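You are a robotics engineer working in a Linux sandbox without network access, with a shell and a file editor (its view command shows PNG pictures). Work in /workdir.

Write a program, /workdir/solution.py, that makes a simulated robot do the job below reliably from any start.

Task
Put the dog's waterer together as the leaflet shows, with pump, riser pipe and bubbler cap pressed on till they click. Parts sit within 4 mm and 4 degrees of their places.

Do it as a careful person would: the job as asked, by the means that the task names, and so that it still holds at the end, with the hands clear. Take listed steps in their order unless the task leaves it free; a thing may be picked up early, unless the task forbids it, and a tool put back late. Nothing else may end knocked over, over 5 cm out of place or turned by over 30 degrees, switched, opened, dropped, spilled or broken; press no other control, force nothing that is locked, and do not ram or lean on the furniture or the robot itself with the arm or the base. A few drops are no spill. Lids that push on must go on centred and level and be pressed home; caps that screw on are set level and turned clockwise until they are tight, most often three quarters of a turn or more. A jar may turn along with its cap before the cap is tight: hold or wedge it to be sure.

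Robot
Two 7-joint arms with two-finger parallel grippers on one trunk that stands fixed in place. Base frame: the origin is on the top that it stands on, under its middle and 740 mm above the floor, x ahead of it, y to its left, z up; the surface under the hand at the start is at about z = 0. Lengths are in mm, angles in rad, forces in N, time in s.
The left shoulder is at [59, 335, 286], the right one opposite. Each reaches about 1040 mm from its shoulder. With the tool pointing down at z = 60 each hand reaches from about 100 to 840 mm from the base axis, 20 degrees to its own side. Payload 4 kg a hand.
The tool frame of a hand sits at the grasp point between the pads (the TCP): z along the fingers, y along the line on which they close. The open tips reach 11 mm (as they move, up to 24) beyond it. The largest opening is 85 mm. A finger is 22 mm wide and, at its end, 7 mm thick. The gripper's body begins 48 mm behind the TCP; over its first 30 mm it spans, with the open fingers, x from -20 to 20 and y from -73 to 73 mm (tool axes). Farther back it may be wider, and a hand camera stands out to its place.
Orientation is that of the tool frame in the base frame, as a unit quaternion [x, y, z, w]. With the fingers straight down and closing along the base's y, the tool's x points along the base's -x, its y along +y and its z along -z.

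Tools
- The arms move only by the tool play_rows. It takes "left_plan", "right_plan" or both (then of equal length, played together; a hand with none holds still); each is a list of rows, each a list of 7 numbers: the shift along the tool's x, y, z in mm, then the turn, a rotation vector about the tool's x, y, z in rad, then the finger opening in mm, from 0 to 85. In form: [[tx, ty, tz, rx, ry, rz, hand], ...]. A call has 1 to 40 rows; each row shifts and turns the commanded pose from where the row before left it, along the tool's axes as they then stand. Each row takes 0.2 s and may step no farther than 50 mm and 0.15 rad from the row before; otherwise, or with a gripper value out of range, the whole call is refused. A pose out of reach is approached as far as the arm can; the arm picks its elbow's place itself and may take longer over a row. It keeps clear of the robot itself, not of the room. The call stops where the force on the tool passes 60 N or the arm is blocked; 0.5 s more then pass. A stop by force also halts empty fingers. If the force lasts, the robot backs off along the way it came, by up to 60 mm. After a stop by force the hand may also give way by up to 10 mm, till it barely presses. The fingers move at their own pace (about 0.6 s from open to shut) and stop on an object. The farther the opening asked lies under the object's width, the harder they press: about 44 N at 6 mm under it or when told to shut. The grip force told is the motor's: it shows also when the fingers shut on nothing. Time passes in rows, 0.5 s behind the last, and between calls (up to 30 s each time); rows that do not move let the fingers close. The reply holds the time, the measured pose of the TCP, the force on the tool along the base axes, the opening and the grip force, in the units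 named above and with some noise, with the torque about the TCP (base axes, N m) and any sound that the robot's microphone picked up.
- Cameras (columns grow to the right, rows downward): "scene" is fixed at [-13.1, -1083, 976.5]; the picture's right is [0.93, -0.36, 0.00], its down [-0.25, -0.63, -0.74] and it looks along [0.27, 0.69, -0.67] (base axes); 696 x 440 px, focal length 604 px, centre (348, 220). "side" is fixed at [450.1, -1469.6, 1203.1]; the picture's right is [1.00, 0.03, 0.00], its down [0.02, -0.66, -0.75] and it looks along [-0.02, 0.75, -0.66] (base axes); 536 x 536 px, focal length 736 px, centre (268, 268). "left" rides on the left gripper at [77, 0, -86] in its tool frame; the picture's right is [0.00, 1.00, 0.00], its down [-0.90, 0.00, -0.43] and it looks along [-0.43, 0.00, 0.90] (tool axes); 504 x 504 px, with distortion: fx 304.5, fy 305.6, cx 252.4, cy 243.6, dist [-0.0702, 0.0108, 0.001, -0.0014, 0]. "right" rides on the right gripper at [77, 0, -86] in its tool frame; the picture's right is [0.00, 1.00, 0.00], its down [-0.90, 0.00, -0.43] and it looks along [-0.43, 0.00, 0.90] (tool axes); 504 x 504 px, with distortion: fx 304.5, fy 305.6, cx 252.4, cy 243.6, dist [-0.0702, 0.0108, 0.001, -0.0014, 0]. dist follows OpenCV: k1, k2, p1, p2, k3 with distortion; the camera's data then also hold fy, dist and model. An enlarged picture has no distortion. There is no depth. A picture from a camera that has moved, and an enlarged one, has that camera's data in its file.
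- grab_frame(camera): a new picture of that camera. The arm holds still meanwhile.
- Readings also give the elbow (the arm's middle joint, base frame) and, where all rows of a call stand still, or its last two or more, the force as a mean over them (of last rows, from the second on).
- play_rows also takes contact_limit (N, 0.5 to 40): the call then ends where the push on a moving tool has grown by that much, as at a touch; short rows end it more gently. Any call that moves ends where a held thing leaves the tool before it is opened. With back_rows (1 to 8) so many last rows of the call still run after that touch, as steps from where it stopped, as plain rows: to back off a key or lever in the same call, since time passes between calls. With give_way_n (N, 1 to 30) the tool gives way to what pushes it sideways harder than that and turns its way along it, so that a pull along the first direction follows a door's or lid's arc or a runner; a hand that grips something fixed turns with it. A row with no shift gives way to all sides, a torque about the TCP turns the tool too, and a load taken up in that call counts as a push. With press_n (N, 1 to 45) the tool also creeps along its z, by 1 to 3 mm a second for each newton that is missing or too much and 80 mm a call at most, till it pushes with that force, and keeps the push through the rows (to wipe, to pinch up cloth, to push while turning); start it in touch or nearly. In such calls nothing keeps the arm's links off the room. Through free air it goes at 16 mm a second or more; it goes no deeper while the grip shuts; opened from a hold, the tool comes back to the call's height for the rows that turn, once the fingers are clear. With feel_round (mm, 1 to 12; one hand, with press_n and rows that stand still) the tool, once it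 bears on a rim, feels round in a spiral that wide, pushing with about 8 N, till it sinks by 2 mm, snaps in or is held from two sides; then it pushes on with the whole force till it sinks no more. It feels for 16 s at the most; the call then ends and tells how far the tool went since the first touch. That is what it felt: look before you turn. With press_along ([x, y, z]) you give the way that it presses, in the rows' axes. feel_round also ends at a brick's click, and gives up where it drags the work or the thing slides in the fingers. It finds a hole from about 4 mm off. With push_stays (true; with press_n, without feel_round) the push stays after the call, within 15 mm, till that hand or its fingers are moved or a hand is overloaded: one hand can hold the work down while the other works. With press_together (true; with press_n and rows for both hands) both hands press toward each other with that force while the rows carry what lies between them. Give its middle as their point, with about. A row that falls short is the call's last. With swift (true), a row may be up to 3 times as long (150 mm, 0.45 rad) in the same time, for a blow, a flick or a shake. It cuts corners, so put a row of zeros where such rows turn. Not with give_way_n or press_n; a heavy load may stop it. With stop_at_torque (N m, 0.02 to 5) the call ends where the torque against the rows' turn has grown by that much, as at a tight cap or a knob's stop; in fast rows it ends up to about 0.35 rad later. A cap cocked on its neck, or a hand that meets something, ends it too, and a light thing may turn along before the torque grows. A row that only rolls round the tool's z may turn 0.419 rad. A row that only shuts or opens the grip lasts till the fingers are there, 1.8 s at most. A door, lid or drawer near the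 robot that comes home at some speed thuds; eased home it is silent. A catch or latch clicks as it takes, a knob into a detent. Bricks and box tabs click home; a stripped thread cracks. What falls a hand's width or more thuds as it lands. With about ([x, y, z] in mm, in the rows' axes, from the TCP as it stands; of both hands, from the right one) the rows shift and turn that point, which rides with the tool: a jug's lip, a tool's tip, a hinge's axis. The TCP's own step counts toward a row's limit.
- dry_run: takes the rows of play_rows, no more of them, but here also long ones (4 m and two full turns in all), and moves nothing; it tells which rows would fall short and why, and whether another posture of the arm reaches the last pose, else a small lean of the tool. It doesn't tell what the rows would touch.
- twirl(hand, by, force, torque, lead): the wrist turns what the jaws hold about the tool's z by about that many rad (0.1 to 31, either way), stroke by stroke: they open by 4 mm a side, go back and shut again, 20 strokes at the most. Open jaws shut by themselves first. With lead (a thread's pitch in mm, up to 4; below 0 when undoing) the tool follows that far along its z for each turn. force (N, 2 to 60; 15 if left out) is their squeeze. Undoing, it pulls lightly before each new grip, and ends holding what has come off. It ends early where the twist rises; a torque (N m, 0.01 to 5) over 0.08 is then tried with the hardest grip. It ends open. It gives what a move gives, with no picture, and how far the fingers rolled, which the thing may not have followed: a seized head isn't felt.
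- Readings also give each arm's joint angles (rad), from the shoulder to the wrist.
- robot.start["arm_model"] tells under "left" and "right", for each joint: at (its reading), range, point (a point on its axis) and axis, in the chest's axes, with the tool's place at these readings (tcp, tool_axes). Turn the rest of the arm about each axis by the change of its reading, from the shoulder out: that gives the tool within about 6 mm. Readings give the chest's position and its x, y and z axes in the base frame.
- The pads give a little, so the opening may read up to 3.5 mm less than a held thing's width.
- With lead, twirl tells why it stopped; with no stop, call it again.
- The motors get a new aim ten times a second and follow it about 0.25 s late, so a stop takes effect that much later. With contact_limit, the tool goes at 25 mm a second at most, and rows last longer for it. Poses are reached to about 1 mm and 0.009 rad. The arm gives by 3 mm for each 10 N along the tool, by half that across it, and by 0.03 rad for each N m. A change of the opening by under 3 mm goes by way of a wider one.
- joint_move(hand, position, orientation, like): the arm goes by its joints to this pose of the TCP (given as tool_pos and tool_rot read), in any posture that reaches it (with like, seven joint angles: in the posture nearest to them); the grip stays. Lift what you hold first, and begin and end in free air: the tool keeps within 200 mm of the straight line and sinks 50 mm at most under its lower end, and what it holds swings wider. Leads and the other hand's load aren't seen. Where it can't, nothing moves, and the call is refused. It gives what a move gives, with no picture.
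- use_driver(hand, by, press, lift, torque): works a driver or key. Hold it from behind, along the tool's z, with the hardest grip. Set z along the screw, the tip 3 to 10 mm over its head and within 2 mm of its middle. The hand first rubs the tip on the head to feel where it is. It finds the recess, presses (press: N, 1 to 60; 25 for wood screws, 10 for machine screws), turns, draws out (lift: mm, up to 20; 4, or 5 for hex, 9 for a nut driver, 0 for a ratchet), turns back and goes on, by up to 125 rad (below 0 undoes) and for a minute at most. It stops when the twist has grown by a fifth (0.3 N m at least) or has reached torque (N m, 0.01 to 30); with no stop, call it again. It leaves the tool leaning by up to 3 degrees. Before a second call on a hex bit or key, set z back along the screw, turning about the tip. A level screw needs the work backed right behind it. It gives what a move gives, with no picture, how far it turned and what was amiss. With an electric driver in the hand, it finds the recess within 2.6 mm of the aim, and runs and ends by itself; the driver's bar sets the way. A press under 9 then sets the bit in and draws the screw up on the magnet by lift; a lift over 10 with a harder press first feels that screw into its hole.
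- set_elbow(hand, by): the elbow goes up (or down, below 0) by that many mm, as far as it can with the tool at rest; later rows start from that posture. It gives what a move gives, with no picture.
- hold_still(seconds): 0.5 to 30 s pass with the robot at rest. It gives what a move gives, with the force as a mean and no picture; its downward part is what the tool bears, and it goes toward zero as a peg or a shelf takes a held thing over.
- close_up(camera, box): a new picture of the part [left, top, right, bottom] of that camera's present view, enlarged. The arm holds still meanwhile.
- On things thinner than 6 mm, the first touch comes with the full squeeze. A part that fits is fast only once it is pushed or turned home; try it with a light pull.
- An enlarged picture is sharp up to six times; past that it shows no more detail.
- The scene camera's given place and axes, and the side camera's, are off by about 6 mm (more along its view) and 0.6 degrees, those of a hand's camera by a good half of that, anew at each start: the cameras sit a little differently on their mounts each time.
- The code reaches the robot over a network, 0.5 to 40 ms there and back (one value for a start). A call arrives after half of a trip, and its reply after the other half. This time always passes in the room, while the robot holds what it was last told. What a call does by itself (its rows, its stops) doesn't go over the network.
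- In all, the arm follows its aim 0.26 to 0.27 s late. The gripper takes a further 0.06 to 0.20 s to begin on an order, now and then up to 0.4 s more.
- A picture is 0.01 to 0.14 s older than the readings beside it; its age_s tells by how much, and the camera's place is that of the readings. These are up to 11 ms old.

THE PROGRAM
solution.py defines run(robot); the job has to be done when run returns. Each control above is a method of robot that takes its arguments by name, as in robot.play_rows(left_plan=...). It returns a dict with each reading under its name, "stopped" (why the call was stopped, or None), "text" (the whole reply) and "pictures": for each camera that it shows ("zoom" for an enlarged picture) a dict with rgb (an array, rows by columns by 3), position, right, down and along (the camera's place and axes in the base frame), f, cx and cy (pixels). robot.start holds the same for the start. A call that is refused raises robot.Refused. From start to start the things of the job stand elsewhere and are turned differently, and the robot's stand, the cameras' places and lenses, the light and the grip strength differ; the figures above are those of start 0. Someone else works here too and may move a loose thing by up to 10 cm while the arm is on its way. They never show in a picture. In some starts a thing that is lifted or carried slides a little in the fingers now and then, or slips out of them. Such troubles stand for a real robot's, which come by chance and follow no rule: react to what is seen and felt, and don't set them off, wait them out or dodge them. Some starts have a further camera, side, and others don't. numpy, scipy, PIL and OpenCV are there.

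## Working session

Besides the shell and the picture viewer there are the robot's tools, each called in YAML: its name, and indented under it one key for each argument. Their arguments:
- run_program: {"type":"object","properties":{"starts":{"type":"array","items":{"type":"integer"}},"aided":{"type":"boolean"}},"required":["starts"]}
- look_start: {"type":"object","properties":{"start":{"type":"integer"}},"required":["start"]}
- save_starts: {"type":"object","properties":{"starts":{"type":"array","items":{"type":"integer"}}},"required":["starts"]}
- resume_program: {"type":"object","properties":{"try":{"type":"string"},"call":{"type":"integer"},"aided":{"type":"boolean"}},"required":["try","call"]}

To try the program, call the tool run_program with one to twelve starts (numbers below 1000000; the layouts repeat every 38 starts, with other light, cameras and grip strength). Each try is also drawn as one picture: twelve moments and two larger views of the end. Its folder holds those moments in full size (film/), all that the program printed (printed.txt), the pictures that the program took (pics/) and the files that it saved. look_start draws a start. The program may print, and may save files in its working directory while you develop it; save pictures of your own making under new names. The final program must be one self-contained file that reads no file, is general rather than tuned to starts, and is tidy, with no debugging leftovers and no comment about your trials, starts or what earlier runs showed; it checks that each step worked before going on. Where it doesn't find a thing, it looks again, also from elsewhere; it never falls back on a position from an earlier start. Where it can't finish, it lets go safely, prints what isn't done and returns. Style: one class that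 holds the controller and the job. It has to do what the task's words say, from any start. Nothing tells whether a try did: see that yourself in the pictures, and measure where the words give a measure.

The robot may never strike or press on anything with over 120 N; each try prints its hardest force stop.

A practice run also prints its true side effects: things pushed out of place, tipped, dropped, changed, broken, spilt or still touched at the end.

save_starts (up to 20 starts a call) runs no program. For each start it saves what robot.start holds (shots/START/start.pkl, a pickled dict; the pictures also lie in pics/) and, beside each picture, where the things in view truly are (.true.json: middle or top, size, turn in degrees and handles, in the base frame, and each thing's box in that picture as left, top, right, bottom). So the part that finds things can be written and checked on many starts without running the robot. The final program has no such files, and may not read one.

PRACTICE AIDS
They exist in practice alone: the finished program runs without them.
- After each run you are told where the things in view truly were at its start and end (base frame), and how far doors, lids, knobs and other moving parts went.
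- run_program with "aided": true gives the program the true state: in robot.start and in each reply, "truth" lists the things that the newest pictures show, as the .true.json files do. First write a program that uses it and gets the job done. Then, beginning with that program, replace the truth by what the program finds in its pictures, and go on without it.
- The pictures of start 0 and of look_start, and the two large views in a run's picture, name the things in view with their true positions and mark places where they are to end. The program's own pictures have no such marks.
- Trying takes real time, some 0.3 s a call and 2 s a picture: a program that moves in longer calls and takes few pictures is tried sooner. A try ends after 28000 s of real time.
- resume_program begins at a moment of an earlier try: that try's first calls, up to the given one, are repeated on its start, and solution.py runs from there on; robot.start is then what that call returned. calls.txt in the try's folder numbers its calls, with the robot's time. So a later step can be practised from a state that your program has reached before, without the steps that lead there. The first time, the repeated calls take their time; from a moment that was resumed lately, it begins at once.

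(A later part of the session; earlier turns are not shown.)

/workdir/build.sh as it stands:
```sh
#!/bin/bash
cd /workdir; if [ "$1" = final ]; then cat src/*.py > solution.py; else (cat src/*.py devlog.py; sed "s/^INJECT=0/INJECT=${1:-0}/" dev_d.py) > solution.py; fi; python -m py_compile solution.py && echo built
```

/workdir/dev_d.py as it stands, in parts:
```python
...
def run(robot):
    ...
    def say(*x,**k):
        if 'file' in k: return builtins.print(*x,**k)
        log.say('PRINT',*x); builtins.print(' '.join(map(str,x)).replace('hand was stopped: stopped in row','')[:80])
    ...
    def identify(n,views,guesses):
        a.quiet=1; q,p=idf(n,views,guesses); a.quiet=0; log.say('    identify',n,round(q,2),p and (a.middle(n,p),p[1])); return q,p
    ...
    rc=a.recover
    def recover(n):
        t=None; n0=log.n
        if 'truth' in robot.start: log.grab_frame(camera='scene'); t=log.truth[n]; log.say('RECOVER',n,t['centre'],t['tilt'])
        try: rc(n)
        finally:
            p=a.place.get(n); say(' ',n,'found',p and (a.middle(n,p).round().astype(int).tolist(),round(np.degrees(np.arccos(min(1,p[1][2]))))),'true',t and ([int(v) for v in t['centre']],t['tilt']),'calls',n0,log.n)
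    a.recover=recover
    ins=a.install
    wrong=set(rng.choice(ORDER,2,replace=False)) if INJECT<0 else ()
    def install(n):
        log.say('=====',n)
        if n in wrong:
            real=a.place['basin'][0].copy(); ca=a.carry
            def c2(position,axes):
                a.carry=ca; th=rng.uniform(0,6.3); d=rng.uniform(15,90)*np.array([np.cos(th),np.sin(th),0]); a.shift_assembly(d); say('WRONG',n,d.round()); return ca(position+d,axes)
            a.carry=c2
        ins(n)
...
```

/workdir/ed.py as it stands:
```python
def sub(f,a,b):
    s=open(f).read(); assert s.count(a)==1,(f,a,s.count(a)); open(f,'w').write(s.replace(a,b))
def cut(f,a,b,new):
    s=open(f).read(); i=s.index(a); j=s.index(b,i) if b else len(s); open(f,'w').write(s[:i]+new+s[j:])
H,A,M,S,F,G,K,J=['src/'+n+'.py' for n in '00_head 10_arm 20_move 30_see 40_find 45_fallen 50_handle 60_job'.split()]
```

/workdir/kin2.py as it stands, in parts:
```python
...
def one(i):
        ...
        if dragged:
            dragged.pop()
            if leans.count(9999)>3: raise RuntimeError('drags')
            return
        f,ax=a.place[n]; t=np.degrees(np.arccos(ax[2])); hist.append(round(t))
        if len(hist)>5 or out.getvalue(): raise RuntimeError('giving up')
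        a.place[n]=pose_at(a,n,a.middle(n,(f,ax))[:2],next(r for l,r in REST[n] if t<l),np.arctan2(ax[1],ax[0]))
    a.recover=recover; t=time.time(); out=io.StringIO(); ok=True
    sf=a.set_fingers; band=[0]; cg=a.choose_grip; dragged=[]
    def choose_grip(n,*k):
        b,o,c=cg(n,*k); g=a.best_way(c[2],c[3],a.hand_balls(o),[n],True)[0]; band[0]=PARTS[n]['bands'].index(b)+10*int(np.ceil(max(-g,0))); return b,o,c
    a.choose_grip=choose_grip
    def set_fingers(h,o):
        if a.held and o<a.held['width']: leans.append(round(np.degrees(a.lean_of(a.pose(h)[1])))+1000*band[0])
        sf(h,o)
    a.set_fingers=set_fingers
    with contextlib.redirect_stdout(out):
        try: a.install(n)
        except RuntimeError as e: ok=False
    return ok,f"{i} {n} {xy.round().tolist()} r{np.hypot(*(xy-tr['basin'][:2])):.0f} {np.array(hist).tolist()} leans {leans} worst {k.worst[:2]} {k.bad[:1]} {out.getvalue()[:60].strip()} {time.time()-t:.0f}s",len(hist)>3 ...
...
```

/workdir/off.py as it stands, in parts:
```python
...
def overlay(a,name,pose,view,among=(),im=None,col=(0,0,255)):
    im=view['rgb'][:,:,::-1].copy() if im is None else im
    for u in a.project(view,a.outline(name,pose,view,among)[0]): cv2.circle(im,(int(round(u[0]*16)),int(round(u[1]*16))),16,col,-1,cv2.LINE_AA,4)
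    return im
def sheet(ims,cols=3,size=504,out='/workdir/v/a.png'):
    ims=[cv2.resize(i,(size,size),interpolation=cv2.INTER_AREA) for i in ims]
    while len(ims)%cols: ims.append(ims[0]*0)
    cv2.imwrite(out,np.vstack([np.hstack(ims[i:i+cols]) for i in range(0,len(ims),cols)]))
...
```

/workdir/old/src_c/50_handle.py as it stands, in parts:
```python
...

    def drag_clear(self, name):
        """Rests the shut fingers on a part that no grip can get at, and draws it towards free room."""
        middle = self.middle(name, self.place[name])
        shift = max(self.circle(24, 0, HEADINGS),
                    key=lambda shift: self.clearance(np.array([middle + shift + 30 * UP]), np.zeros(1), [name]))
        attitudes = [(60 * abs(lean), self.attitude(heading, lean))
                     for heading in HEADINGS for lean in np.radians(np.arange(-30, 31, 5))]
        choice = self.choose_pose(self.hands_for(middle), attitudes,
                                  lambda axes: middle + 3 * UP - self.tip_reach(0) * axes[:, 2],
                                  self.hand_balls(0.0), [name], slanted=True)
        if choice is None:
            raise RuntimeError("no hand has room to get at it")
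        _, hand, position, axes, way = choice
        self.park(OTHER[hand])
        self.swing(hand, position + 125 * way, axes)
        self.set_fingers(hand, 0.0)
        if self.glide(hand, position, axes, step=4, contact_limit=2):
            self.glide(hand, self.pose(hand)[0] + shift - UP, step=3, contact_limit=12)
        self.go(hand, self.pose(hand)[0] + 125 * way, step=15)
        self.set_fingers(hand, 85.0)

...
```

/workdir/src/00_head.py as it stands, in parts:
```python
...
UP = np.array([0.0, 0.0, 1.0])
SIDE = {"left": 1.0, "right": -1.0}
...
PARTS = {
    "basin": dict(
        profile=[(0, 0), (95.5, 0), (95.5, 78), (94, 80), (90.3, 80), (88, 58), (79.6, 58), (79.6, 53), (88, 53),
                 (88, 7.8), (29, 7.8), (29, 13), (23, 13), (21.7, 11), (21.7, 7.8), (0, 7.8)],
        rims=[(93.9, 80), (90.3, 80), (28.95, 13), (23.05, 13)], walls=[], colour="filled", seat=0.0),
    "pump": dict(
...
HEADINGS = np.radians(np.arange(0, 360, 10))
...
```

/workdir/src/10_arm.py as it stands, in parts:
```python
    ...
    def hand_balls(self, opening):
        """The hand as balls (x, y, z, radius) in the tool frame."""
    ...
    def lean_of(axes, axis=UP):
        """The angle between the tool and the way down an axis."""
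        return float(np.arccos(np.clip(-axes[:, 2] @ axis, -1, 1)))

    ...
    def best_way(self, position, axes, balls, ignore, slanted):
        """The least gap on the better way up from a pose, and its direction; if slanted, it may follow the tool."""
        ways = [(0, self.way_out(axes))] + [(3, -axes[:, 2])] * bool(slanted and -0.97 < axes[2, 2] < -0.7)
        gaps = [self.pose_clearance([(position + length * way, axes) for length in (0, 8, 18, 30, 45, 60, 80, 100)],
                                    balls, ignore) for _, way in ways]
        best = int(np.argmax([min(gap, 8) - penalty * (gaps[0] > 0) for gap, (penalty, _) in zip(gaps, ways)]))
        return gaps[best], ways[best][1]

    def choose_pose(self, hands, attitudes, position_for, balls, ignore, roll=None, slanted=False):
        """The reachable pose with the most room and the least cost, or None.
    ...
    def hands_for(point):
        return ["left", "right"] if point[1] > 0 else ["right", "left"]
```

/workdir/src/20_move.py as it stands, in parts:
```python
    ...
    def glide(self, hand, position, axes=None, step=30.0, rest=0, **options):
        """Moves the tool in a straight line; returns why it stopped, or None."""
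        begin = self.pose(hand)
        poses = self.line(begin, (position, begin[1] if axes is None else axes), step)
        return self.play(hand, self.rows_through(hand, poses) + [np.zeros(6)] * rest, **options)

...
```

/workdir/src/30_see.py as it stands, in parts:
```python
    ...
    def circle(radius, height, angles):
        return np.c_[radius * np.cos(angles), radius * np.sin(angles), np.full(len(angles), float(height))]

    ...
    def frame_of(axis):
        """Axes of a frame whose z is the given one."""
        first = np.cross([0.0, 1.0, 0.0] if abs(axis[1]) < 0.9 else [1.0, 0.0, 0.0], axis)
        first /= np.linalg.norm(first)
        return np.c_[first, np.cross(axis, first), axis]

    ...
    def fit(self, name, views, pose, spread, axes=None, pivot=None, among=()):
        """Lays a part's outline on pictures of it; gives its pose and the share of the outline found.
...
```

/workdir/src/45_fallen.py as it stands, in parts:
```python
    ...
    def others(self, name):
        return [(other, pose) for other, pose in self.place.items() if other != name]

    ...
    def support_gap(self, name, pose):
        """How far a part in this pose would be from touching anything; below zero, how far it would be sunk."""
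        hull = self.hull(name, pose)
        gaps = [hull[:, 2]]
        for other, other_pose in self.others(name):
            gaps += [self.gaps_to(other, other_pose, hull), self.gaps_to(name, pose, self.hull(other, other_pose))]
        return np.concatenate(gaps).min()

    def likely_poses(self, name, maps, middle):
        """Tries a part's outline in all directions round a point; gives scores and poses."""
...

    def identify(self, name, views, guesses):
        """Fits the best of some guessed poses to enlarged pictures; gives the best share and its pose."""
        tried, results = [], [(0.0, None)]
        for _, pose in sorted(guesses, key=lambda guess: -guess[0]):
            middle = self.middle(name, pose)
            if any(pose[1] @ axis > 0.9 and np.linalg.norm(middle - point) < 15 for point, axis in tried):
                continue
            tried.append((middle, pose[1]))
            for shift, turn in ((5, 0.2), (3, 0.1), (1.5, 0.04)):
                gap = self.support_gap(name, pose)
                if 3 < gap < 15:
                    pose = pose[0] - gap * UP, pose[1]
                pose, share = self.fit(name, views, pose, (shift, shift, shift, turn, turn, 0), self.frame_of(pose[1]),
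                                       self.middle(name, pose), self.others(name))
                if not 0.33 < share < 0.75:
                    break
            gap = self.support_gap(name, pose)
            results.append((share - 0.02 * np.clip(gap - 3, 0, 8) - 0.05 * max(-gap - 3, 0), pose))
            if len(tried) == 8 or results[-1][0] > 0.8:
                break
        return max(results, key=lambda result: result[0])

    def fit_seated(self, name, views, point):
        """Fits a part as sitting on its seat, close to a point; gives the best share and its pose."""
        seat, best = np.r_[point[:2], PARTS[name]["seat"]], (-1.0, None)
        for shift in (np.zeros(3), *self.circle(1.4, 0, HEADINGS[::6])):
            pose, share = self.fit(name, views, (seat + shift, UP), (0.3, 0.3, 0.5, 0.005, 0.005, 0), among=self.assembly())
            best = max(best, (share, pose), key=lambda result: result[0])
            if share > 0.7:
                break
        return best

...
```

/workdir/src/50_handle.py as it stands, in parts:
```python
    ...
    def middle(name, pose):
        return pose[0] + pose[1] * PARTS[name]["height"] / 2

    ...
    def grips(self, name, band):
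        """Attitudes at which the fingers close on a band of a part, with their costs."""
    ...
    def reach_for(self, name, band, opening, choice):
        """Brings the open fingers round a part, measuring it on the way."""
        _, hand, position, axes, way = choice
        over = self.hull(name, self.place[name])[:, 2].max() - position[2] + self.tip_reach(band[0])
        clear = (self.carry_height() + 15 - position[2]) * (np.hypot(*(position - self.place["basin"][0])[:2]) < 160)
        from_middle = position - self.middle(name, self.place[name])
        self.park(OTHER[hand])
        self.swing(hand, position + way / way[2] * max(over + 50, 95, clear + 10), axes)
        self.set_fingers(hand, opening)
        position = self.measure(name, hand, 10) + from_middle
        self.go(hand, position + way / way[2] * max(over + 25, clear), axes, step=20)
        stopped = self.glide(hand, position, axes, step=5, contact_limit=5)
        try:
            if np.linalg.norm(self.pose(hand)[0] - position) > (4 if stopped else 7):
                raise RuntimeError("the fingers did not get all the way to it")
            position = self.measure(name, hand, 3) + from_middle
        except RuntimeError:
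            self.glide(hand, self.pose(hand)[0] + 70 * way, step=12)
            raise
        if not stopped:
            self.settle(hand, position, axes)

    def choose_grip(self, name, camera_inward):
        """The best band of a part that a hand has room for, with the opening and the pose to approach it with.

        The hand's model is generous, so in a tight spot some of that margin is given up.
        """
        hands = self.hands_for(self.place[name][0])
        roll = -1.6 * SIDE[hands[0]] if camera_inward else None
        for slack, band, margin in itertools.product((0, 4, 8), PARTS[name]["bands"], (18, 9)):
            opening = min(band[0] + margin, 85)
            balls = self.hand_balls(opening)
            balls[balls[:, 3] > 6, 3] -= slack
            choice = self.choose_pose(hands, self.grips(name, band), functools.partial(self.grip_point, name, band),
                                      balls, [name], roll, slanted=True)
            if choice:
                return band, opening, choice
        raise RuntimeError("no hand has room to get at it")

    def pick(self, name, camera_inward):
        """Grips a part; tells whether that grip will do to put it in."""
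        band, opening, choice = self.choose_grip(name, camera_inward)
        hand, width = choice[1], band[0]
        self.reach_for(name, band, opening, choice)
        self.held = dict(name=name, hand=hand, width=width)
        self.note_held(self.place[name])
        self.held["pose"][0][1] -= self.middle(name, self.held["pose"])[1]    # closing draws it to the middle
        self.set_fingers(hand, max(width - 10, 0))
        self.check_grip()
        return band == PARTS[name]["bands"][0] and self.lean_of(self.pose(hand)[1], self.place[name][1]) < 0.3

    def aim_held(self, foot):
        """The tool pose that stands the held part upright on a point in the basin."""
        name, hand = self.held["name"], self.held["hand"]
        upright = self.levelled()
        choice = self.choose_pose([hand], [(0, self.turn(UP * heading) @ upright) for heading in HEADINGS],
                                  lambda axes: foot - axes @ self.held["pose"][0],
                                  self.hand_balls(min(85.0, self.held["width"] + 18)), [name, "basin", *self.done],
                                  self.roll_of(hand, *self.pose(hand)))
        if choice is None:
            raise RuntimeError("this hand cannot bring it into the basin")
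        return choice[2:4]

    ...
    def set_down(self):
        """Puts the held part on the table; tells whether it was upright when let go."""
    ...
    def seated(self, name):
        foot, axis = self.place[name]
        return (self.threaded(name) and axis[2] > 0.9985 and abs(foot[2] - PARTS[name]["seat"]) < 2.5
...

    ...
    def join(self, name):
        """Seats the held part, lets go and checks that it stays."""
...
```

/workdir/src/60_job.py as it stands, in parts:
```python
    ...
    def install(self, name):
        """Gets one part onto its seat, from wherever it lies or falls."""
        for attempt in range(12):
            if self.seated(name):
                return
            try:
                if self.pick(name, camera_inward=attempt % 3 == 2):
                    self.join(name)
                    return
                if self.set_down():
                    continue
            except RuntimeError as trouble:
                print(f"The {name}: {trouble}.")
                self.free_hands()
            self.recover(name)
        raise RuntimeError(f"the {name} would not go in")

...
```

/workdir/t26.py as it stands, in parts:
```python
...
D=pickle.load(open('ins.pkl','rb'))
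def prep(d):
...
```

```bash
cd /workdir && export OMP_NUM_THREADS=1 OPENBLAS_NUM_THREADS=1; cat > t27.py <<'E'
from t26 import *
ims=[]
for i in map(int,sys.argv[1:]):
    d=D[i]; a,M,V=prep(d); n=d['name']; G=a.likely_poses(n,M,d['spot']); up=G[0]; G.sort(key=lambda g:-g[0])
    print(i,'up',round(up[0],3),a.middle(n,up[1]),'true',d['true'])
    for g in G[:6]: print('  ',round(g[0],3),a.middle(n,g[1]),g[1][1],round(a.support_gap(n,g[1]),1))
    tp=(d['true']-38*UP,UP); p,q=a.fit(n,V,tp,(3,3,3,.05,.05,0),among=a.others(n)); print(' true fit',q,a.middle(n,p))
    for v in V: ims.append(overlay(a,n,G[0][1],v,(),overlay(a,n,up[1],v,(),col=(0,255,0))))
sheet(ims,4,380)
E
python t27.py 357 251 319 376
```

```text
357 up 0.7 [ 412.23 -101.03   52.94] true [ 412. -102.   46.]
   0.714 [412.23 -92.17  54.38] [ 0.01 -0.16  0.99] 6.2
   0.7 [ 412.23 -101.03   52.94] [0. 0. 1.] 7.0
   0.584 [ 398.06 -104.57   54.77] [0.3  0.11 0.95] 7.0
   0.534 [ 410.46 -101.03   52.94] [ 0.  0. -1.] 7.0
   0.521 [415.78 -88.63  54.77] [-0.14 -0.27  0.95] 7.0
   0.516 [ 406.92 -108.11   54.55] [0.12 0.16 0.98] 7.0
 true fit 0.9222797927461139 [ 412.4  -101.87   46.37]
251 up 0.428 [ 392.36 -184.15   52.94] true [ 394. -181.   46.]
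   0.638 [ 397.67 -171.75   54.77] [-0.14 -0.27  0.95] 1.0
   0.54 [ 392.36 -177.06   54.38] [ 0.01 -0.16  0.99] 7.0
   0.515 [ 376.42 -184.15   54.3 ] [-0.43  0.06 -0.9 ] 7.0
   0.485 [ 381.73 -189.46   52.88] [-0.3  -0.06 -0.95] 3.2
   0.48 [ 371.11 -182.38   49.12] [ 0.4  -0.09  0.91] 1.5
   0.478 [ 374.65 -178.83   37.75] [0.51 0.07 0.86] -4.0
 true fit 0.88268156424581 [ 393.99 -181.39   45.82]
319 up 0.528 [ 390.55 -180.4    52.94] true [ 391. -179.   46.]
   0.632 [ 395.86 -169.78   54.77] [-0.14 -0.27  0.95] -1.8
   0.561 [ 390.55 -175.09   54.38] [ 0.01 -0.16  0.99] 7.0
   0.528 [ 390.55 -180.4    52.94] [0. 0. 1.] 7.0
   0.513 [ 395.86 -168.     50.1 ] [ 0.19  0.26 -0.95] 2.5
   0.504 [ 372.84 -176.86   48.98] [-0.43  0.06 -0.9 ] 4.5
   0.498 [ 372.84 -176.86   37.75] [0.51 0.07 0.86] -4.0
 true fit 0.8839779005524862 [ 391.29 -179.24   46.06]
376 up 0.698 [ 410.84 -100.93   52.94] true [ 412. -102.   46.]
   0.719 [410.84 -93.85  54.38] [ 0.01 -0.16  0.99] 6.2
   0.698 [ 410.84 -100.93   52.94] [0. 0. 1.] 7.0
   0.545 [ 398.44 -104.47   54.77] [0.3  0.11 0.95] 7.0
   0.504 [ 409.07 -100.93   52.94] [ 0.  0. -1.] 7.0
   0.504 [ 405.53 -108.02   54.55] [0.12 0.16 0.98] 7.0
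   0.503 [412.61 -92.08  42.19] [-0.2  -0.55  0.81] -3.8
 true fit 0.8429319371727748 [ 412.16 -101.98   46.49]
```

View /workdir/v/a.png

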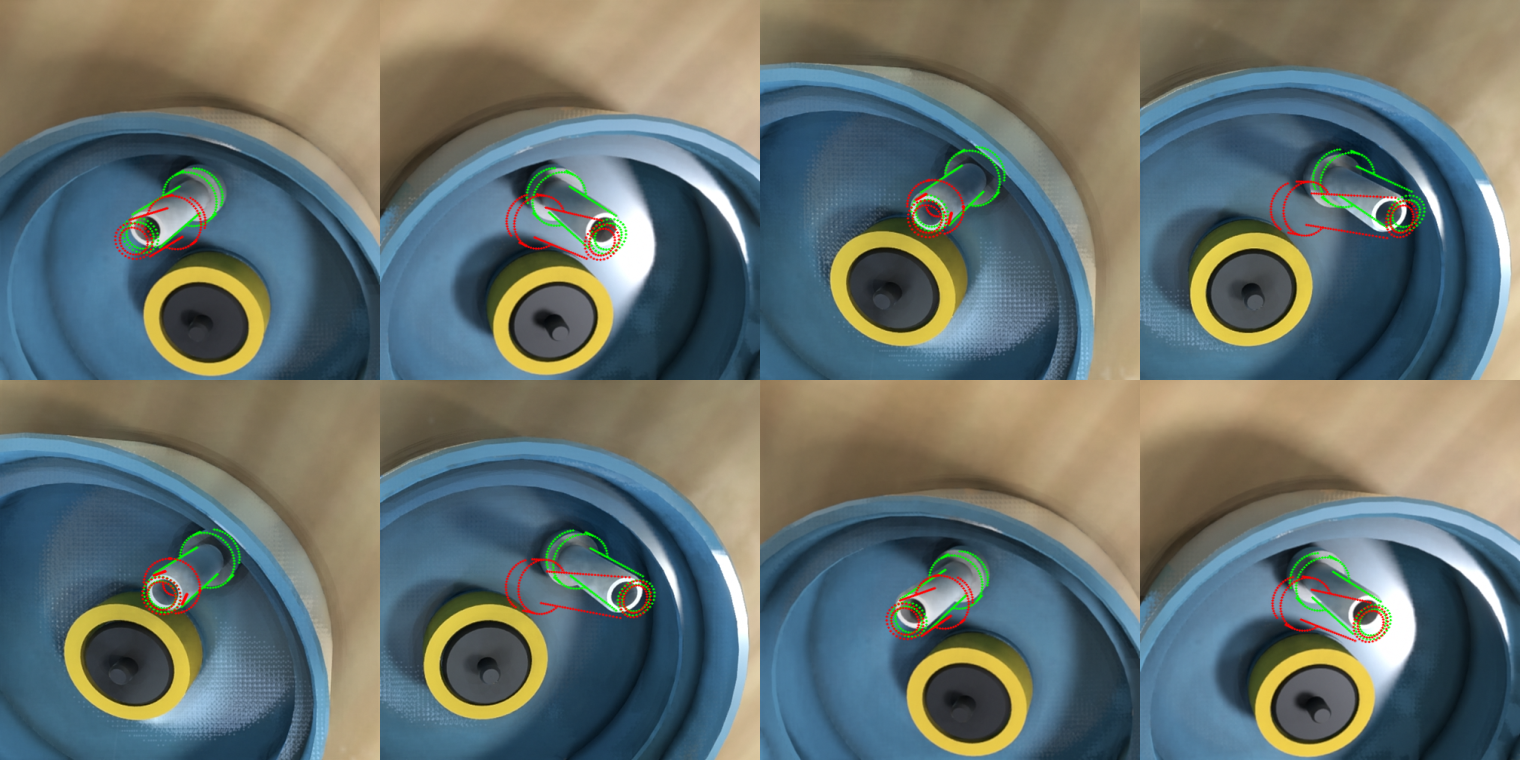

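```bash
cd /workdir && export OMP_NUM_THREADS=1 OPENBLAS_NUM_THREADS=1; python - <<'E'
from ed import *
cut(G,"    def identify(self","    def fit_seated(",'''    def identify(self, name, views, guesses):
        """Fits the upright one and the best of some guessed poses to enlarged pictures; gives a share and a pose."""
        def doubt(pose):
            gap = self.support_gap(name, pose)
            return 0.02 * np.clip(gap - 3, 0, 8) + 0.05 * max(-gap - 3, 0)

        poses = []
        for _, pose in sorted(guesses, key=lambda guess: doubt(guess[1]) / 2 - guess[0]):
            if not any(pose[1] @ other[1] > 0.92 and
                       np.linalg.norm(self.middle(name, pose) - self.middle(name, other)) < 15 for other in poses):
                poses.append(pose)
        results = [(0.0, None)]
        for pose in poses[:1] + [pose for _, pose in guesses if pose[1][2] == 1] + poses[1:12]:
            for shift, turn in ((5, 0.2), (3, 0.1), (1.5, 0.04)):
                gap = self.support_gap(name, pose)
                if 3 < gap < 15:
                    pose = pose[0] - gap * UP, pose[1]
                pose, share = self.fit(name, views, pose, (shift, shift, shift, turn, turn, 0), self.frame_of(pose[1]),
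                                       self.middle(name, pose), self.others(name))
                if not 0.33 < share < 0.75:
                    break
            results.append((share - doubt(pose), pose))
            if results[-1][0] > 0.8:
                break
        return max(results, key=lambda result: result[0])

''')
E
time python t26.py bad
```

```text
250 028_start109 pipe [394, -181, 46] 0 z77 old 0.32 new 0.35 err 12.9 20 rank None 21s
251 028_start109 pipe [394, -181, 46] 0 z25 old 0.41 new 0.88 err 0.4 0 rank None 8s
274 028_start110 pipe [210, 80, 38] 0 z25 old 0.42 new 0.75 err 1.6 0 rank (2, 0.65, [3.0, 7.0]) 19s
283 028_start110 pipe [210, 80, 38] 0 z25 old 0.42 new 0.79 err 1.5 0 rank (2, 0.79, [2.0, 0.0]) 18s
301 028_start110 pipe [210, 80, 38] 0 z25 old 0.43 new 0.77 err 1.9 0 rank (2, 0.65, [3.0, 7.0]) 18s
318 033_start109 pipe [391, -179, 46] 0 z76 old 0.38 new 0.86 err 0.5 0 rank (3, 0.92, [1.0, 0.0]) 10s
319 033_start109 pipe [391, -179, 46] 0 z25 old 0.43 new 0.89 err 0.4 0 rank None 11s
347 033_start111 pipe [374, -95, 17] 94 z25 old 0.53 new 0.45 err 6.9 10 rank (15, 0.79, [2.0, 3.0]) 30s
350 033_start111 pipe [374, -95, 17] 94 z25 old 0.48 new 0.88 err 0.9 0 rank (15, 0.78, [2.0, 3.0]) 13s
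353 033_start111 pipe [374, -95, 17] 94 z25 old 0.5 new 0.51 err 31.4 8 rank (15, 0.79, [2.0, 3.0]) 27s
356 033_start112 pipe [412, -102, 46] 0 z78 old 0.41 new 0.89 err 0.5 0 rank None 11s
357 033_start112 pipe [412, -102, 46] 0 z25 old 0.4 new 0.92 err 0.6 0 rank None 10s
375 033_start112 pipe [412, -102, 46] 0 z76 old 0.39 new 0.39 err 12.6 19 rank None 21s
376 033_start112 pipe [412, -102, 46] 0 z25 old 0.35 new 0.84 err 0.5 0 rank None 10s
14 0.7256229590461045
real	2m5.909s
user	3m30.218s
sys	0m21.895s
```

```bash
cd /workdir && export OMP_NUM_THREADS=1 OPENBLAS_NUM_THREADS=1; python - <<'E'
from ed import *
old=open('old/src_c/50_handle.py').read(); drag=old[old.index("    def drag_clear("):old.index("    def aim_held(")]
drag=drag.replace("self.circle(24, 0, HEADINGS)","self.circle(28, 0, HEADINGS)").replace("30 * UP","55 * UP")
cut(K,"    def choose_grip(","        self.reach_for(name, band, opening, choice)",'''    def choose_grip(self, name, camera_inward, tight):
        """The best band of a part that a hand has room for, with an opening and a pose to approach it; or None.

        If tight, the hand may come closer to its surroundings than it usually does.
        """
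        hands = self.hands_for(self.place[name][0])
        roll = -1.6 * SIDE[hands[0]] if camera_inward else None
        for slack, band, margin in itertools.product((0, 4, 8) if tight else (0,), PARTS[name]["bands"], (18, 9)):
            opening = min(band[0] + margin, 85)
            balls = self.hand_balls(opening)
            balls[balls[:, 3] > 6, 3] -= slack
            choice = self.choose_pose(hands, self.grips(name, band), functools.partial(self.grip_point, name, band),
                                      balls, [name], roll, slanted=True)
            if choice:
                return band, opening, choice
        return None

    def pick(self, name, band, opening, choice):
        """Grips a part; tells whether that grip will do to put it in."""
        hand, width = choice[1], band[0]
''')
sub(K,"    def aim_held(",drag+"    def aim_held(")
cut(J,"        for attempt in range(12):\n","            except RuntimeError as trouble:\n                print(f\"The {name}",'''        dragged = False
        for attempt in range(12):
            if self.seated(name):
                return
            try:
                grip = self.choose_grip(name, camera_inward=attempt % 3 == 2, tight=dragged)
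                dragged = grip is None
                if dragged:
                    self.drag_clear(name)
                elif self.pick(name, *grip):
                    self.join(name)
                    return
                elif self.set_down():
                    continue
''')
sub('dev_d.py',"    ins=a.install\n","""    cg=a.choose_grip
    def choose_grip(n,**k):
        g=cg(n,**k)
        if not g: say('  no grip',k['tight'])
        else:
            b,o,c=g; gap=a.best_way(c[2],c[3],a.hand_balls(o),[n],True)[0]
            if gap<0 or b!=PARTS[n]['bands'][0]: say('  grip',b,o,c[1],'gap %.1f lean %.0f'%(gap,np.degrees(a.lean_of(c[3]))))
        return g
    a.choose_grip=choose_grip
    ins=a.install
""")
E
./build.sh 2
```

```text
built
```

run_program:
  starts: [109,111,112]
  aided: true

```text
start 109: the program ran to its end; ended at 709 s after 386 calls; force stops 0; side effects: none; picture: runs/034_start109/film.png
truly, at the start (base frame, mm): waterer basin middle [403.0, -120.0, 40.0], turned -97.0 degrees; foam ring middle [554.0, -449.0, 12.0], turned -75.0 degrees; filter tray middle [171.0, 121.0, 10.0], turned -76.0 degrees; carbon filter middle [394.0, 231.0, 9.0], turned -110.0 degrees; drinking dish middle [300.0, -563.0, 12.0], turned 66.0 degrees; waterer pump middle [469.0, -300.0, 21.0], turned 27.0 degrees; riser pipe middle [248.0, -368.0, 38.0], turned 40.0 degrees; bubbler cap middle [537.0, -535.0, 13.0], turned 114.0 degrees; dog waterer leaflet middle [647.0, -64.0, 133.0], turned -86.0 degrees
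truly, at the end (base frame, mm): waterer basin middle [403.0, -120.0, 40.0], turned -97.0 degrees; foam ring middle [403.0, -119.0, 25.0], turned -18.0 degrees; filter tray middle [171.0, 121.0, 10.0], turned -76.0 degrees; carbon filter middle [394.0, 231.0, 9.0], turned -110.0 degrees; drinking dish middle [300.0, -563.0, 12.0], turned 66.0 degrees; waterer pump middle [403.0, -120.0, 29.0], turned 57.0 degrees; riser pipe middle [403.0, -120.0, 76.0], turned 49.0 degrees; bubbler cap middle [537.0, -535.0, 13.0], turned 114.0 degrees
The pipe: INJECTED 0.75.
  pipe found ([396, -175, 46], 0) true ([396, -175, 46], 0) calls 115 130
The pipe: INJECTED 0.86.
  pipe found ([349, -138, 18], 94) true ([349, -138, 17], 94) calls 149 175
  no grip False
  pipe found ([363, -142, 17], 94) true ([363, -142, 17], 94) calls 181 196
  grip (14, 42) 23 right gap -3.8 lean 13
The pipe: the fingers did not get all the way to it.
  pipe found ([363, -142, 17], 94) true ([363, -142, 17], 94) calls 205 220
  no grip False
  pipe found ([373, -148, 17], 94) true ([373, -148, 17], 94) calls 226 252
  grip (76, None) 85 right gap -3.1 lean 20
  pipe found ([413, -317, 10], 94) true ([413, -317, 9], 94) calls 276 291
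  pipe found ([410, -365, 38], 0) true ([410, -364, 38], 0) calls 312 327
The pipe: it is not between the fingers.
  pipe found ([410, -364, 38], 0) true ([410, -364, 38], 0) calls 340 355
The waterer is put together.
sn th th sn calls 386

start 111: the program ran to its end; ended at 1150 s after 524 calls; force stops 0; side effects: none; picture: runs/034_start111/film.png
truly, at the start (base frame, mm): waterer basin middle [389.0, -41.0, 40.0], turned -91.0 degrees; foam ring middle [574.0, -280.0, 12.0], turned 23.0 degrees; filter tray middle [314.0, 236.0, 10.0], turned -89.0 degrees; carbon filter middle [507.0, 401.0, 9.0], turned 4.0 degrees; drinking dish middle [280.0, -279.0, 12.0], turned -68.0 degrees; waterer pump middle [526.0, -370.0, 21.0], turned 152.0 degrees; riser pipe middle [505.0, -183.0, 38.0], turned 105.0 degrees; bubbler cap middle [500.0, -498.0, 13.0], turned -25.0 degrees; dog waterer leaflet middle [645.0, 47.0, 133.0], turned -91.0 degrees
truly, at the end (base frame, mm): waterer basin middle [388.0, -41.0, 40.0], turned -91.0 degrees; foam ring middle [388.0, -40.0, 25.0], turned 57.0 degrees; filter tray middle [314.0, 236.0, 10.0], turned -89.0 degrees; carbon filter middle [507.0, 401.0, 9.0], turned 4.0 degrees; drinking dish middle [280.0, -279.0, 12.0], turned -68.0 degrees; waterer pump middle [388.0, -41.0, 29.0], turned -158.0 degrees; riser pipe middle [491.0, -279.0, 38.0], turned -29.0 degrees; bubbler cap middle [500.0, -498.0, 13.0], turned -25.0 degrees
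The pipe: INJECTED 0.84.
  pipe found ([368, -82, 18], 94) true ([368, -82, 17], 94) calls 116 142
  no grip False
  pipe found ([368, -82, 17], 94) true ([368, -82, 17], 94) calls 148 174
  grip (14, 42) 23 right gap -3.7 lean 11
The pipe: the fingers did not get all the way to it.
  pipe found ([368, -82, 17], 94) true ([368, -82, 17], 94) calls 183 209
  no grip False
  pipe found ([368, -82, 17], 94) true ([368, -82, 17], 94) calls 215 252
  grip (14, 42) 23 right gap -3.9 lean 11
The pipe: the fingers did not get all the way to it.
  pipe found ([368, -82, 17], 94) true ([368, -82, 17], 94) calls 261 298
  no grip False
  pipe found ([368, -82, 17], 94) true ([368, -82, 17], 94) calls 304 330
  grip (14, 42) 23 right gap -2.9 lean 10
The pipe: the fingers did not get all the way to it.
  pipe found ([368, -82, 17], 94) true ([368, -82, 17], 94) calls 339 365
  no grip False
  pipe found ([368, -83, 17], 94) true ([368, -82, 17], 94) calls 371 397
  grip (14, 42) 23 right gap -3.3 lean 10
The pipe: the fingers did not get all the way to it.
  pipe found ([368, -82, 17], 94) true ([368, -82, 17], 94) calls 406 432
  no grip False
  pipe found ([368, -83, 17], 94) true ([368, -82, 17], 94) calls 438 464
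  grip (14, 42) 23 right gap -3.2 lean 10
  pipe found ([488, -244, 9], 93) true ([488, -244, 9], 94) calls 486 501
Stopped: the pipe would not go in.
Not put in: pipe.
sn th calls 524

start 112: the program ran to its end; ended at 421 s after 247 calls; force stops 0; side effects: none; picture: runs/034_start112/film.png
truly, at the start (base frame, mm): waterer basin middle [374.0, -59.0, 40.0], turned -113.0 degrees; foam ring middle [398.0, -512.0, 12.0], turned -173.0 degrees; filter tray middle [214.0, 188.0, 10.0], turned -86.0 degrees; carbon filter middle [539.0, 420.0, 9.0], turned -46.0 degrees; drinking dish middle [312.0, -300.0, 12.0], turned 2.0 degrees; waterer pump middle [478.0, -269.0, 21.0], turned 3.0 degrees; riser pipe middle [475.0, -417.0, 38.0], turned -43.0 degrees; bubbler cap middle [163.0, -352.0, 13.0], turned 19.0 degrees; dog waterer leaflet middle [654.0, 39.0, 133.0], turned -93.0 degrees
truly, at the end (base frame, mm): waterer basin middle [374.0, -59.0, 40.0], turned -113.0 degrees; foam ring middle [373.0, -58.0, 25.0], turned -103.0 degrees; filter tray middle [214.0, 188.0, 10.0], turned -86.0 degrees; carbon filter middle [539.0, 420.0, 9.0], turned -46.0 degrees; drinking dish middle [312.0, -300.0, 12.0], turned 2.0 degrees; waterer pump middle [374.0, -59.0, 29.0], turned 33.0 degrees; riser pipe middle [374.0, -59.0, 76.0], turned 23.0 degrees; bubbler cap middle [163.0, -352.0, 13.0], turned 19.0 degrees
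The pipe: INJECTED 0.72.
  pipe found ([407, -111, 46], 35) true ([407, -111, 46], 35) calls 118 133
  grip (14, 15) 32 right gap 7.8 lean 0
The pipe: INJECTED 0.74.
  pipe found ([412, -103, 46], 0) true ([412, -103, 46], 0) calls 170 185
The pipe: INJECTED 0.81.
  pipe found ([409, -97, 46], 0) true ([409, -97, 46], 0) calls 202 217
The waterer is put together.
sn sn calls 247
```

```bash
cd /workdir && grep -B6 "did not get all" runs/034_start111/log.txt | grep -A1 "cl\|contact_limit" | grep "contact_limit" | cut -c1-220; grep -B3 -A8 "gap -3.2" runs/034_start111/log.txt | cut -c1-200 | tail -9;  grep -B6 "did not get all" runs/034_start109/log.txt | cut -c1-200; grep -m1 -A8 "no grip" runs/034_start111/log.txt | cut -c1-200
```

```text
180 play_ r 15 {'contact_limit': 5} t 376.6 [354.0, -76.4, 43.7] F [1.7, 2.4, 0.3] op 22.2 0.1 ez 617 [('stopped', 'stopped in row 15 (right hand): TOUCH; t')]
258 play_ r 15 {'contact_limit': 5} t 567.8 [353.2, -75.2, 42.7] F [0.6, 1.8, -1.3] op 23.2 0.1 ez 620 [('stopped', 'stopped in row 15 (right hand): TOUCH; t')]
336 play_ r 16 {'contact_limit': 5} t 746.3 [354.4, -77.8, 40.9] F [1.1, 1.5, 0.0] op 23.8 0.0 ez 616 [('stopped', 'stopped in row 16 (right hand): TOUCH; t')]
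403 play_ r 16 {'contact_limit': 5} t 902.5 [353.6, -78.0, 44.1] F [0.6, 0.3, 0.0] op 23.7 0.1 ez 618 [('stopped', 'stopped in row 16 (right hand): TOUCH; t')]
PRINT   grip (14, 42) 23 right gap -3.2 lean 10
465 joint r 1  t 1052.4 [353.7, -61.9, 131.6] F [0.0, 0.3, 0.4] op 84.9 0.0 ez 653 
466 play_ r 2  t 1054.0 [353.7, -61.8, 131.5] F [-0.01, 0.01, 0.06] op 23.2 0.0 ez 653 
    fit#39 pipe right mid [367.88 -82.62  17.28] moved [ 0.2  -0.03  0.  ] tilt 94.3 q 0.89 true [368.0, -82.0, 17.0] tilt 94
469 play_ r 2  t 1056.2 [354.1, -66.5, 110.4] F [0.0, 0.1, 0.4] op 23.2 0.1 ez 644 
470 play_ r 15 {'contact_limit': 5} t 1060.0 [354.3, -77.8, 39.9] F [1.8, 1.4, 0.5] op 23.2 0.0 ez 614 [('stopped', 'stopped in row 15 (right hand): TOUCH; t')]
    fit#40 pipe right mid [368.35 -82.6   17.28] moved [0.46 0.02 0.  ] tilt 94.3 q 0.89 true [368.0, -82.0, 17.0] tilt 94
473 play_ r 2  t 1062.4 [353.6, -78.6, 40.9] F [0.47, 0.33, 0.38] op 13.2 30.6 ez 616 
474 play_ r 5 {'contact_limit': 8} t 1064.1 [359.6, -81.9, 59.6] F [-0.2, 0.6, -0.4] op 13.2 31.0 ez 626 
197 joint r 1  t 382.4 [362.0, -114.4, 132.7] F [0.0, -0.4, -0.4] op 84.9 0.1 ez 661 
198 play_ r 2  t 383.9 [362.6, -114.8, 132.8] F [-0.03, -0.08, -0.04] op 22.7 0.0 ez 661 
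    fit#23 pipe right mid [ 363.   -141.47   17.39] moved [-0.22  0.04  0.  ] tilt 93.6 q 0.95 true [363.0, -142.0, 17.0] tilt 94
201 play_ r 2  t 386.1 [359.8, -117.2, 110.9] F [0.6, 0.7, 0.9] op 22.7 0.1 ez 652 
202 play_ r 15 {'contact_limit': 5} t 389.9 [354.4, -126.1, 45.2] F [2.3, 0.8, 0.4] op 22.5 0.0 ez 624 [('stopped', 'stopped in row 15 (right hand): TOUCH; t')]
203 play_ r 6  t 391.6 [360.3, -117.4, 114.2] F [-0.4, 0.2, -0.9] op 22.9 0.0 ez 652 
PRINT The pipe: the fingers did not get all the way to it.
PRINT   no grip False
143 joint r 1  t 272.2 [367.7, -82.1, 169.7] F [-0.6, 0.1, -0.8] op 85.1 0.2 ez 679 
144 play_ r 2  t 273.7 [368.3, -81.8, 170.2] F [0.0, 0.04, 0.16] op 0.0 27.7 ez 678 
145 play_ r 32 {'contact_limit': 2} t 280.9 [368.0, -82.2, 48.4] F [-0.3, -0.4, 1.2] op 0.0 27.9 ez 633 [('stopped', 'stopped in row 32 (right hand): TOUCH; t')]
146 play_ r 10 {'contact_limit': 12} t 283.4 [350.1, -60.0, 47.0] F [-0.3, -0.7, -0.2] op 0.0 27.6 ez 631 
147 play_ r 9  t 285.7 [349.9, -60.2, 171.7] F [-0.4, 0.3, -0.1] op 0.0 27.9 ez 680 
148 play_ r 2  t 287.3 [350.3, -60.2, 171.5] F [-0.16, -0.05, -0.09] op 85.1 0.1 ez 680 
RECOVER pipe [368.0, -82.0, 17.0] 94
150 joint r 1  t 289.2 [348.7, -58.7, 290.5] F [0.7, 0.8, 0.0] op 85.1 0.0 ez 694 
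```

```bash
cd /workdir && python - <<'E'
from ed import *
sub(K,"""        stopped = self.glide(hand, position, axes, step=5, contact_limit=5)
""","""        stopped = self.glide(hand, position, axes, step=5, contact_limit=5)
        if stopped and 3 < np.linalg.norm(self.pose(hand)[0] - position) < 12:
            stopped = self.glide(hand, position, axes, step=2, contact_limit=8)
""")
sub(J,"range(12)","range(18)")
E
./build.sh 2
```

```text
built
```

run_program:
  starts: [111,113,114,115]
  aided: true

```text
start 111: the program ran to its end; ended at 788 s after 423 calls; force stops 0; side effects: none; picture: runs/035_start111/film.png
truly, at the start (base frame, mm): waterer basin middle [389.0, -41.0, 40.0], turned -91.0 degrees; foam ring middle [574.0, -280.0, 12.0], turned 23.0 degrees; filter tray middle [314.0, 236.0, 10.0], turned -89.0 degrees; carbon filter middle [507.0, 401.0, 9.0], turned 4.0 degrees; drinking dish middle [280.0, -279.0, 12.0], turned -68.0 degrees; waterer pump middle [526.0, -370.0, 21.0], turned 152.0 degrees; riser pipe middle [505.0, -183.0, 38.0], turned 105.0 degrees; bubbler cap middle [500.0, -498.0, 13.0], turned -25.0 degrees; dog waterer leaflet middle [645.0, 47.0, 133.0], turned -91.0 degrees
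truly, at the end (base frame, mm): waterer basin middle [389.0, -40.0, 40.0], turned -91.0 degrees; foam ring middle [388.0, -40.0, 25.0], turned 61.0 degrees; filter tray middle [314.0, 236.0, 10.0], turned -89.0 degrees; carbon filter middle [507.0, 401.0, 9.0], turned 4.0 degrees; drinking dish middle [280.0, -279.0, 12.0], turned -68.0 degrees; waterer pump middle [389.0, -40.0, 29.0], turned -108.0 degrees; riser pipe middle [389.0, -40.0, 76.0], turned -127.0 degrees; bubbler cap middle [500.0, -498.0, 13.0], turned -25.0 degrees
The pump: it cannot be made out between the fingers.
  pump found ([171, 79, 21], 0) true ([171, 80, 21], 0) calls 67 83
The pipe: INJECTED 0.84.
  pipe found ([381, -82, 18], 95) true ([380, -82, 17], 94) calls 157 183
  grip (76, None) 85 right gap 0.1 lean 24
  pipe found ([491, -280, 9], 95) true ([491, -280, 10], 95) calls 204 219
The pipe: INJECTED 0.73.
  pipe found ([425, -87, 46], 0) true ([425, -86, 46], 0) calls 259 285
The pipe: INJECTED 0.81.
  pipe found ([361, -78, 17], 94) true ([361, -77, 17], 94) calls 304 330
  grip (76, None) 85 left gap 3.0 lean 40
  pipe found ([170, -80, 9], 94) true ([170, -79, 9], 94) calls 353 369
The waterer is put together.
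sn sn calls 423

start 113: the program ran to its end; ended at 1591 s after 696 calls; force stops 0; side effects: none; picture: runs/035_start113/film.png
truly, at the start (base frame, mm): waterer basin middle [280.0, -146.0, 40.0], turned 71.0 degrees; foam ring middle [422.0, -402.0, 12.0], turned 100.0 degrees; filter tray middle [173.0, 123.0, 10.0], turned -70.0 degrees; carbon filter middle [486.0, 222.0, 9.0], turned -86.0 degrees; drinking dish middle [256.0, -441.0, 12.0], turned 85.0 degrees; waterer pump middle [440.0, -673.0, 21.0], turned -5.0 degrees; riser pipe middle [300.0, -632.0, 38.0], turned -125.0 degrees; bubbler cap middle [549.0, -398.0, 13.0], turned 171.0 degrees; dog waterer leaflet middle [562.0, -111.0, 133.0], turned -88.0 degrees
truly, at the end (base frame, mm): waterer basin middle [281.0, -146.0, 40.0], turned 71.0 degrees; foam ring middle [280.0, -146.0, 25.0], turned 169.0 degrees; filter tray middle [173.0, 123.0, 10.0], turned -70.0 degrees; carbon filter middle [486.0, 222.0, 9.0], turned -86.0 degrees; drinking dish middle [256.0, -441.0, 12.0], turned 85.0 degrees; waterer pump middle [281.0, -146.0, 29.0], turned 75.0 degrees; riser pipe middle [275.0, -107.0, 17.0], turned 130.0 degrees; bubbler cap middle [549.0, -398.0, 13.0], turned 171.0 degrees; dog waterer leaflet middle [562.0, -111.0, 133.0], turned -88.0 degrees
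The pipe: INJECTED 0.62.
  pipe found ([332, -134, 40], 54) true ([332, -134, 40], 54) calls 112 138
  grip (14, 54) 32 right gap 0.2 lean 31
The pipe: INJECTED 0.79.
  pipe found ([331, -121, 18], 94) true ([331, -122, 17], 94) calls 180 206
  no grip False
  pipe found ([327, -121, 18], 95) true ([327, -121, 18], 95) calls 212 238
  no grip True
  pipe found ([320, -135, 18], 94) true ([320, -135, 17], 94) calls 244 270
  grip (14, 54) 23 right gap -3.5 lean 10
The pipe: the right  5 (right hand): the held thing left the tool; the commanded
  pipe found ([327, -139, 18], 94) true ([327, -139, 17], 94) calls 283 298
  no grip False
  pipe found ([323, -147, 18], 94) true ([323, -148, 17], 94) calls 304 330
  grip (76, None) 85 left gap 2.4 lean 32
  pipe found ([332, 40, 9], 94) true ([332, 40, 9], 94) calls 352 367
  pipe found ([323, 38, 38], 0) true ([324, 38, 38], 0) calls 388 403
The pipe: INJECTED 0.79.
  pipe found ([247, -107, 17], 94) true ([248, -108, 17], 94) calls 418 445
  no grip False
  pipe found ([258, -107, 17], 94) true ([259, -108, 17], 94) calls 451 477
  grip (14, 54) 23 right gap -4.1 lean 10
The pipe: the fingers did not get all the way to it.
  pipe found ([258, -107, 18], 94) true ([259, -108, 17], 94) calls 487 513
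  no grip False
  pipe found ([274, -108, 18], 94) true ([274, -108, 17], 94) calls 519 534
  no grip True
  pipe found ([275, -108, 17], 94) true ([275, -108, 17], 94) calls 540 566
  no grip True
  pipe found ([275, -108, 18], 94) true ([275, -108, 17], 94) calls 572 598
  no grip True
  pipe found ([274, -107, 17], 94) true ([275, -107, 17], 94) calls 604 630
  no grip True
  pipe found ([274, -107, 17], 94) true ([275, -107, 17], 94) calls 636 662
  no grip True
  pipe found ([275, -107, 17], 94) true ([275, -107, 17], 94) calls 668 694
Stopped: the pipe would not go in.
Not put in: pipe.
sn th th th calls 696

start 114: the program ran to its end; ended at 386 s after 222 calls; force stops 0; side effects: none; picture: runs/035_start114/film.png
truly, at the start (base frame, mm): waterer basin middle [350.0, -17.0, 40.0], turned 98.0 degrees; foam ring middle [588.0, -333.0, 12.0], turned 70.0 degrees; filter tray middle [330.0, 195.0, 10.0], turned -90.0 degrees; carbon filter middle [499.0, 428.0, 9.0], turned 132.0 degrees; drinking dish middle [345.0, -294.0, 12.0], turned -53.0 degrees; waterer pump middle [510.0, -517.0, 21.0], turned 77.0 degrees; riser pipe middle [503.0, -54.0, 38.0], turned -17.0 degrees; bubbler cap middle [419.0, -488.0, 13.0], turned 169.0 degrees; dog waterer leaflet middle [658.0, 6.0, 133.0], turned -87.0 degrees
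truly, at the end (base frame, mm): waterer basin middle [350.0, -17.0, 40.0], turned 98.0 degrees; foam ring middle [350.0, -16.0, 25.0], turned 121.0 degrees; filter tray middle [330.0, 195.0, 10.0], turned -90.0 degrees; carbon filter middle [499.0, 428.0, 9.0], turned 132.0 degrees; drinking dish middle [345.0, -294.0, 12.0], turned -53.0 degrees; waterer pump middle [350.0, -17.0, 29.0], turned 146.0 degrees; riser pipe middle [350.0, -17.0, 76.0], turned -23.0 degrees; bubbler cap middle [419.0, -488.0, 13.0], turned 169.0 degrees
The pipe: INJECTED 0.84.
  pipe found ([407, -25, 47], 0) true ([407, -25, 46], 0) calls 109 124
The pipe: INJECTED 0.91.
  pipe found ([394, -27, 46], 0) true ([394, -27, 46], 0) calls 141 156
The pipe: INJECTED 0.84.
  pipe found ([402, -20, 46], 0) true ([402, -20, 46], 0) calls 173 188
The waterer is put together.
sn th sn calls 222

start 115: the program ran to its end; ended at 708 s after 387 calls; force stops 0; side effects: none; picture: runs/035_start115/film.png
truly, at the start (base frame, mm): waterer basin middle [257.0, -70.0, 40.0], turned -95.0 degrees; foam ring middle [539.0, -463.0, 12.0], turned -11.0 degrees; filter tray middle [192.0, 154.0, 10.0], turned -7.0 degrees; carbon filter middle [473.0, 390.0, 9.0], turned 135.0 degrees; drinking dish middle [253.0, -341.0, 12.0], turned 61.0 degrees; waterer pump middle [494.0, -253.0, 21.0], turned -29.0 degrees; riser pipe middle [422.0, -413.0, 38.0], turned 152.0 degrees; bubbler cap middle [527.0, -335.0, 13.0], turned -126.0 degrees; dog waterer leaflet middle [578.0, 43.0, 133.0], turned -90.0 degrees
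truly, at the end (base frame, mm): waterer basin middle [257.0, -70.0, 40.0], turned -95.0 degrees; foam ring middle [257.0, -69.0, 25.0], turned 59.0 degrees; filter tray middle [192.0, 154.0, 10.0], turned -7.0 degrees; carbon filter middle [473.0, 390.0, 9.0], turned 135.0 degrees; drinking dish middle [253.0, -341.0, 12.0], turned 61.0 degrees; waterer pump middle [257.0, -70.0, 29.0], turned 11.0 degrees; riser pipe middle [257.0, -70.0, 76.0], turned -114.0 degrees; bubbler cap middle [527.0, -335.0, 13.0], turned -126.0 degrees; dog waterer leaflet middle [578.0, 43.0, 133.0], turned -90.0 degrees
The pipe: INJECTED 0.92.
  pipe found ([310, -109, 46], 0) true ([310, -109, 46], 0) calls 114 129
The pipe: INJECTED 0.63.
  pipe found ([298, -25, 46], 0) true ([298, -25, 46], 0) calls 169 185
The pipe: INJECTED 0.97.
  pipe found ([310, -87, 17], 94) true ([310, -87, 17], 94) calls 203 218
  no grip False
  pipe found ([304, -77, 17], 94) true ([304, -77, 17], 94) calls 224 239
  grip (14, 42) 23 right gap -3.4 lean 10
The pipe: it is not between the fingers.
  pipe found ([335, 131, 9], 94) true ([335, 131, 9], 94) calls 261 277
  pipe found ([350, 88, 9], 94) true ([350, 88, 9], 94) calls 299 314
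  pipe found ([414, -74, 38], 0) true ([414, -74, 38], 0) calls 337 353
The waterer is put together.
sn th th th sn calls 387
```

```bash
cd /workdir && export OMP_NUM_THREADS=1 OPENBLAS_NUM_THREADS=1; python - <<'E'
from ed import *
sub(K,'''    def drag_clear(self, name):
        """Rests the shut fingers on a part that no grip can get at, and draws it towards free room."""
''','''    def drag_clear(self, name, veer):
        """Rests the shut fingers on a part that no grip can get at, and draws it at an angle veer to the most room."""
''')
sub(K,"self.pose(hand)[0] + shift - UP, step=3","self.pose(hand)[0] + self.turn(UP * veer) @ shift - UP, step=3")
sub(J,"        dragged = False\n","        drags = 0\n")
sub(J,"""tight=dragged)
                dragged = grip is None
                if dragged:
                    self.drag_clear(name)
""","""tight=drags > 0)
                drags = 0 if grip else drags + 1
                if not grip:
                    self.drag_clear(name, 1.3 * max(drags - 2, 0))
""")
E
grep -B12 "cannot be made out" runs/035_start111/log.txt | cut -c1-170
```

```text
46 play_ r 1  t 118.8 [526.7, -370.9, 34.6] F [1.5, -0.2, 0.4] op 59.8 0.0 ez 596 
47 play_ r 1  t 119.5 [525.0, -370.8, 34.6] F [-0.4, 0.1, 0.2] op 59.8 0.1 ez 598 
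48 play_ r 1  t 120.2 [526.2, -369.9, 33.9] F [0.6, 0.1, 0.1] op 59.8 0.0 ez 598 
49 play_ r 1  t 121.0 [525.4, -370.7, 33.4] F [0.1, 1.3, 0.1] op 59.8 0.1 ez 599 
50 play_ r 2  t 122.1 [525.3, -370.8, 33.3] F [0.02, -0.18, 0.2] op 41.5 31.8 ez 598 
51 play_ r 7  t 124.3 [525.6, -371.2, 130.7] F [-0.1, -0.7, -0.9] op 41.5 31.5 ez 640 
52 play_ r 18  t 128.5 [389.0, -42.7, 129.8] F [0.4, -0.6, -1.3] op 41.5 32.0 ez 651 
    fit#2 pump right mid [388.84 -41.45 117.8 ] moved [-0.7   0.08 -0.4 ] tilt 0.2 q 0.56 true [389.0, -41.0, 118.0] tilt 0
    fit#3 pump right mid [388.79 -41.36 117.7 ] moved [-0.74  0.22 -0.5 ] tilt 0.1 q 0.57 true [389.0, -41.0, 118.0] tilt 0
    fit#4 pump right mid [388.81 -41.45 117.78] moved [-0.01 -0.16  0.08] tilt 0.3 q 0.56 true [389.0, -41.0, 118.0] tilt 0
    fit#5 pump right mid [393.79 -48.8  122.98] moved [-0.32 -1.55  6.07] tilt 20.2 q 0.41 true [389.0, -41.0, 118.0] tilt 0
    fit#6 pump right mid [393.16 -47.96 123.24] moved [-0.33  0.54  0.11] tilt 19.0 q 0.44 true [389.0, -41.0, 118.0] tilt 0
PRINT The pump: it cannot be made out between the fingers.
```

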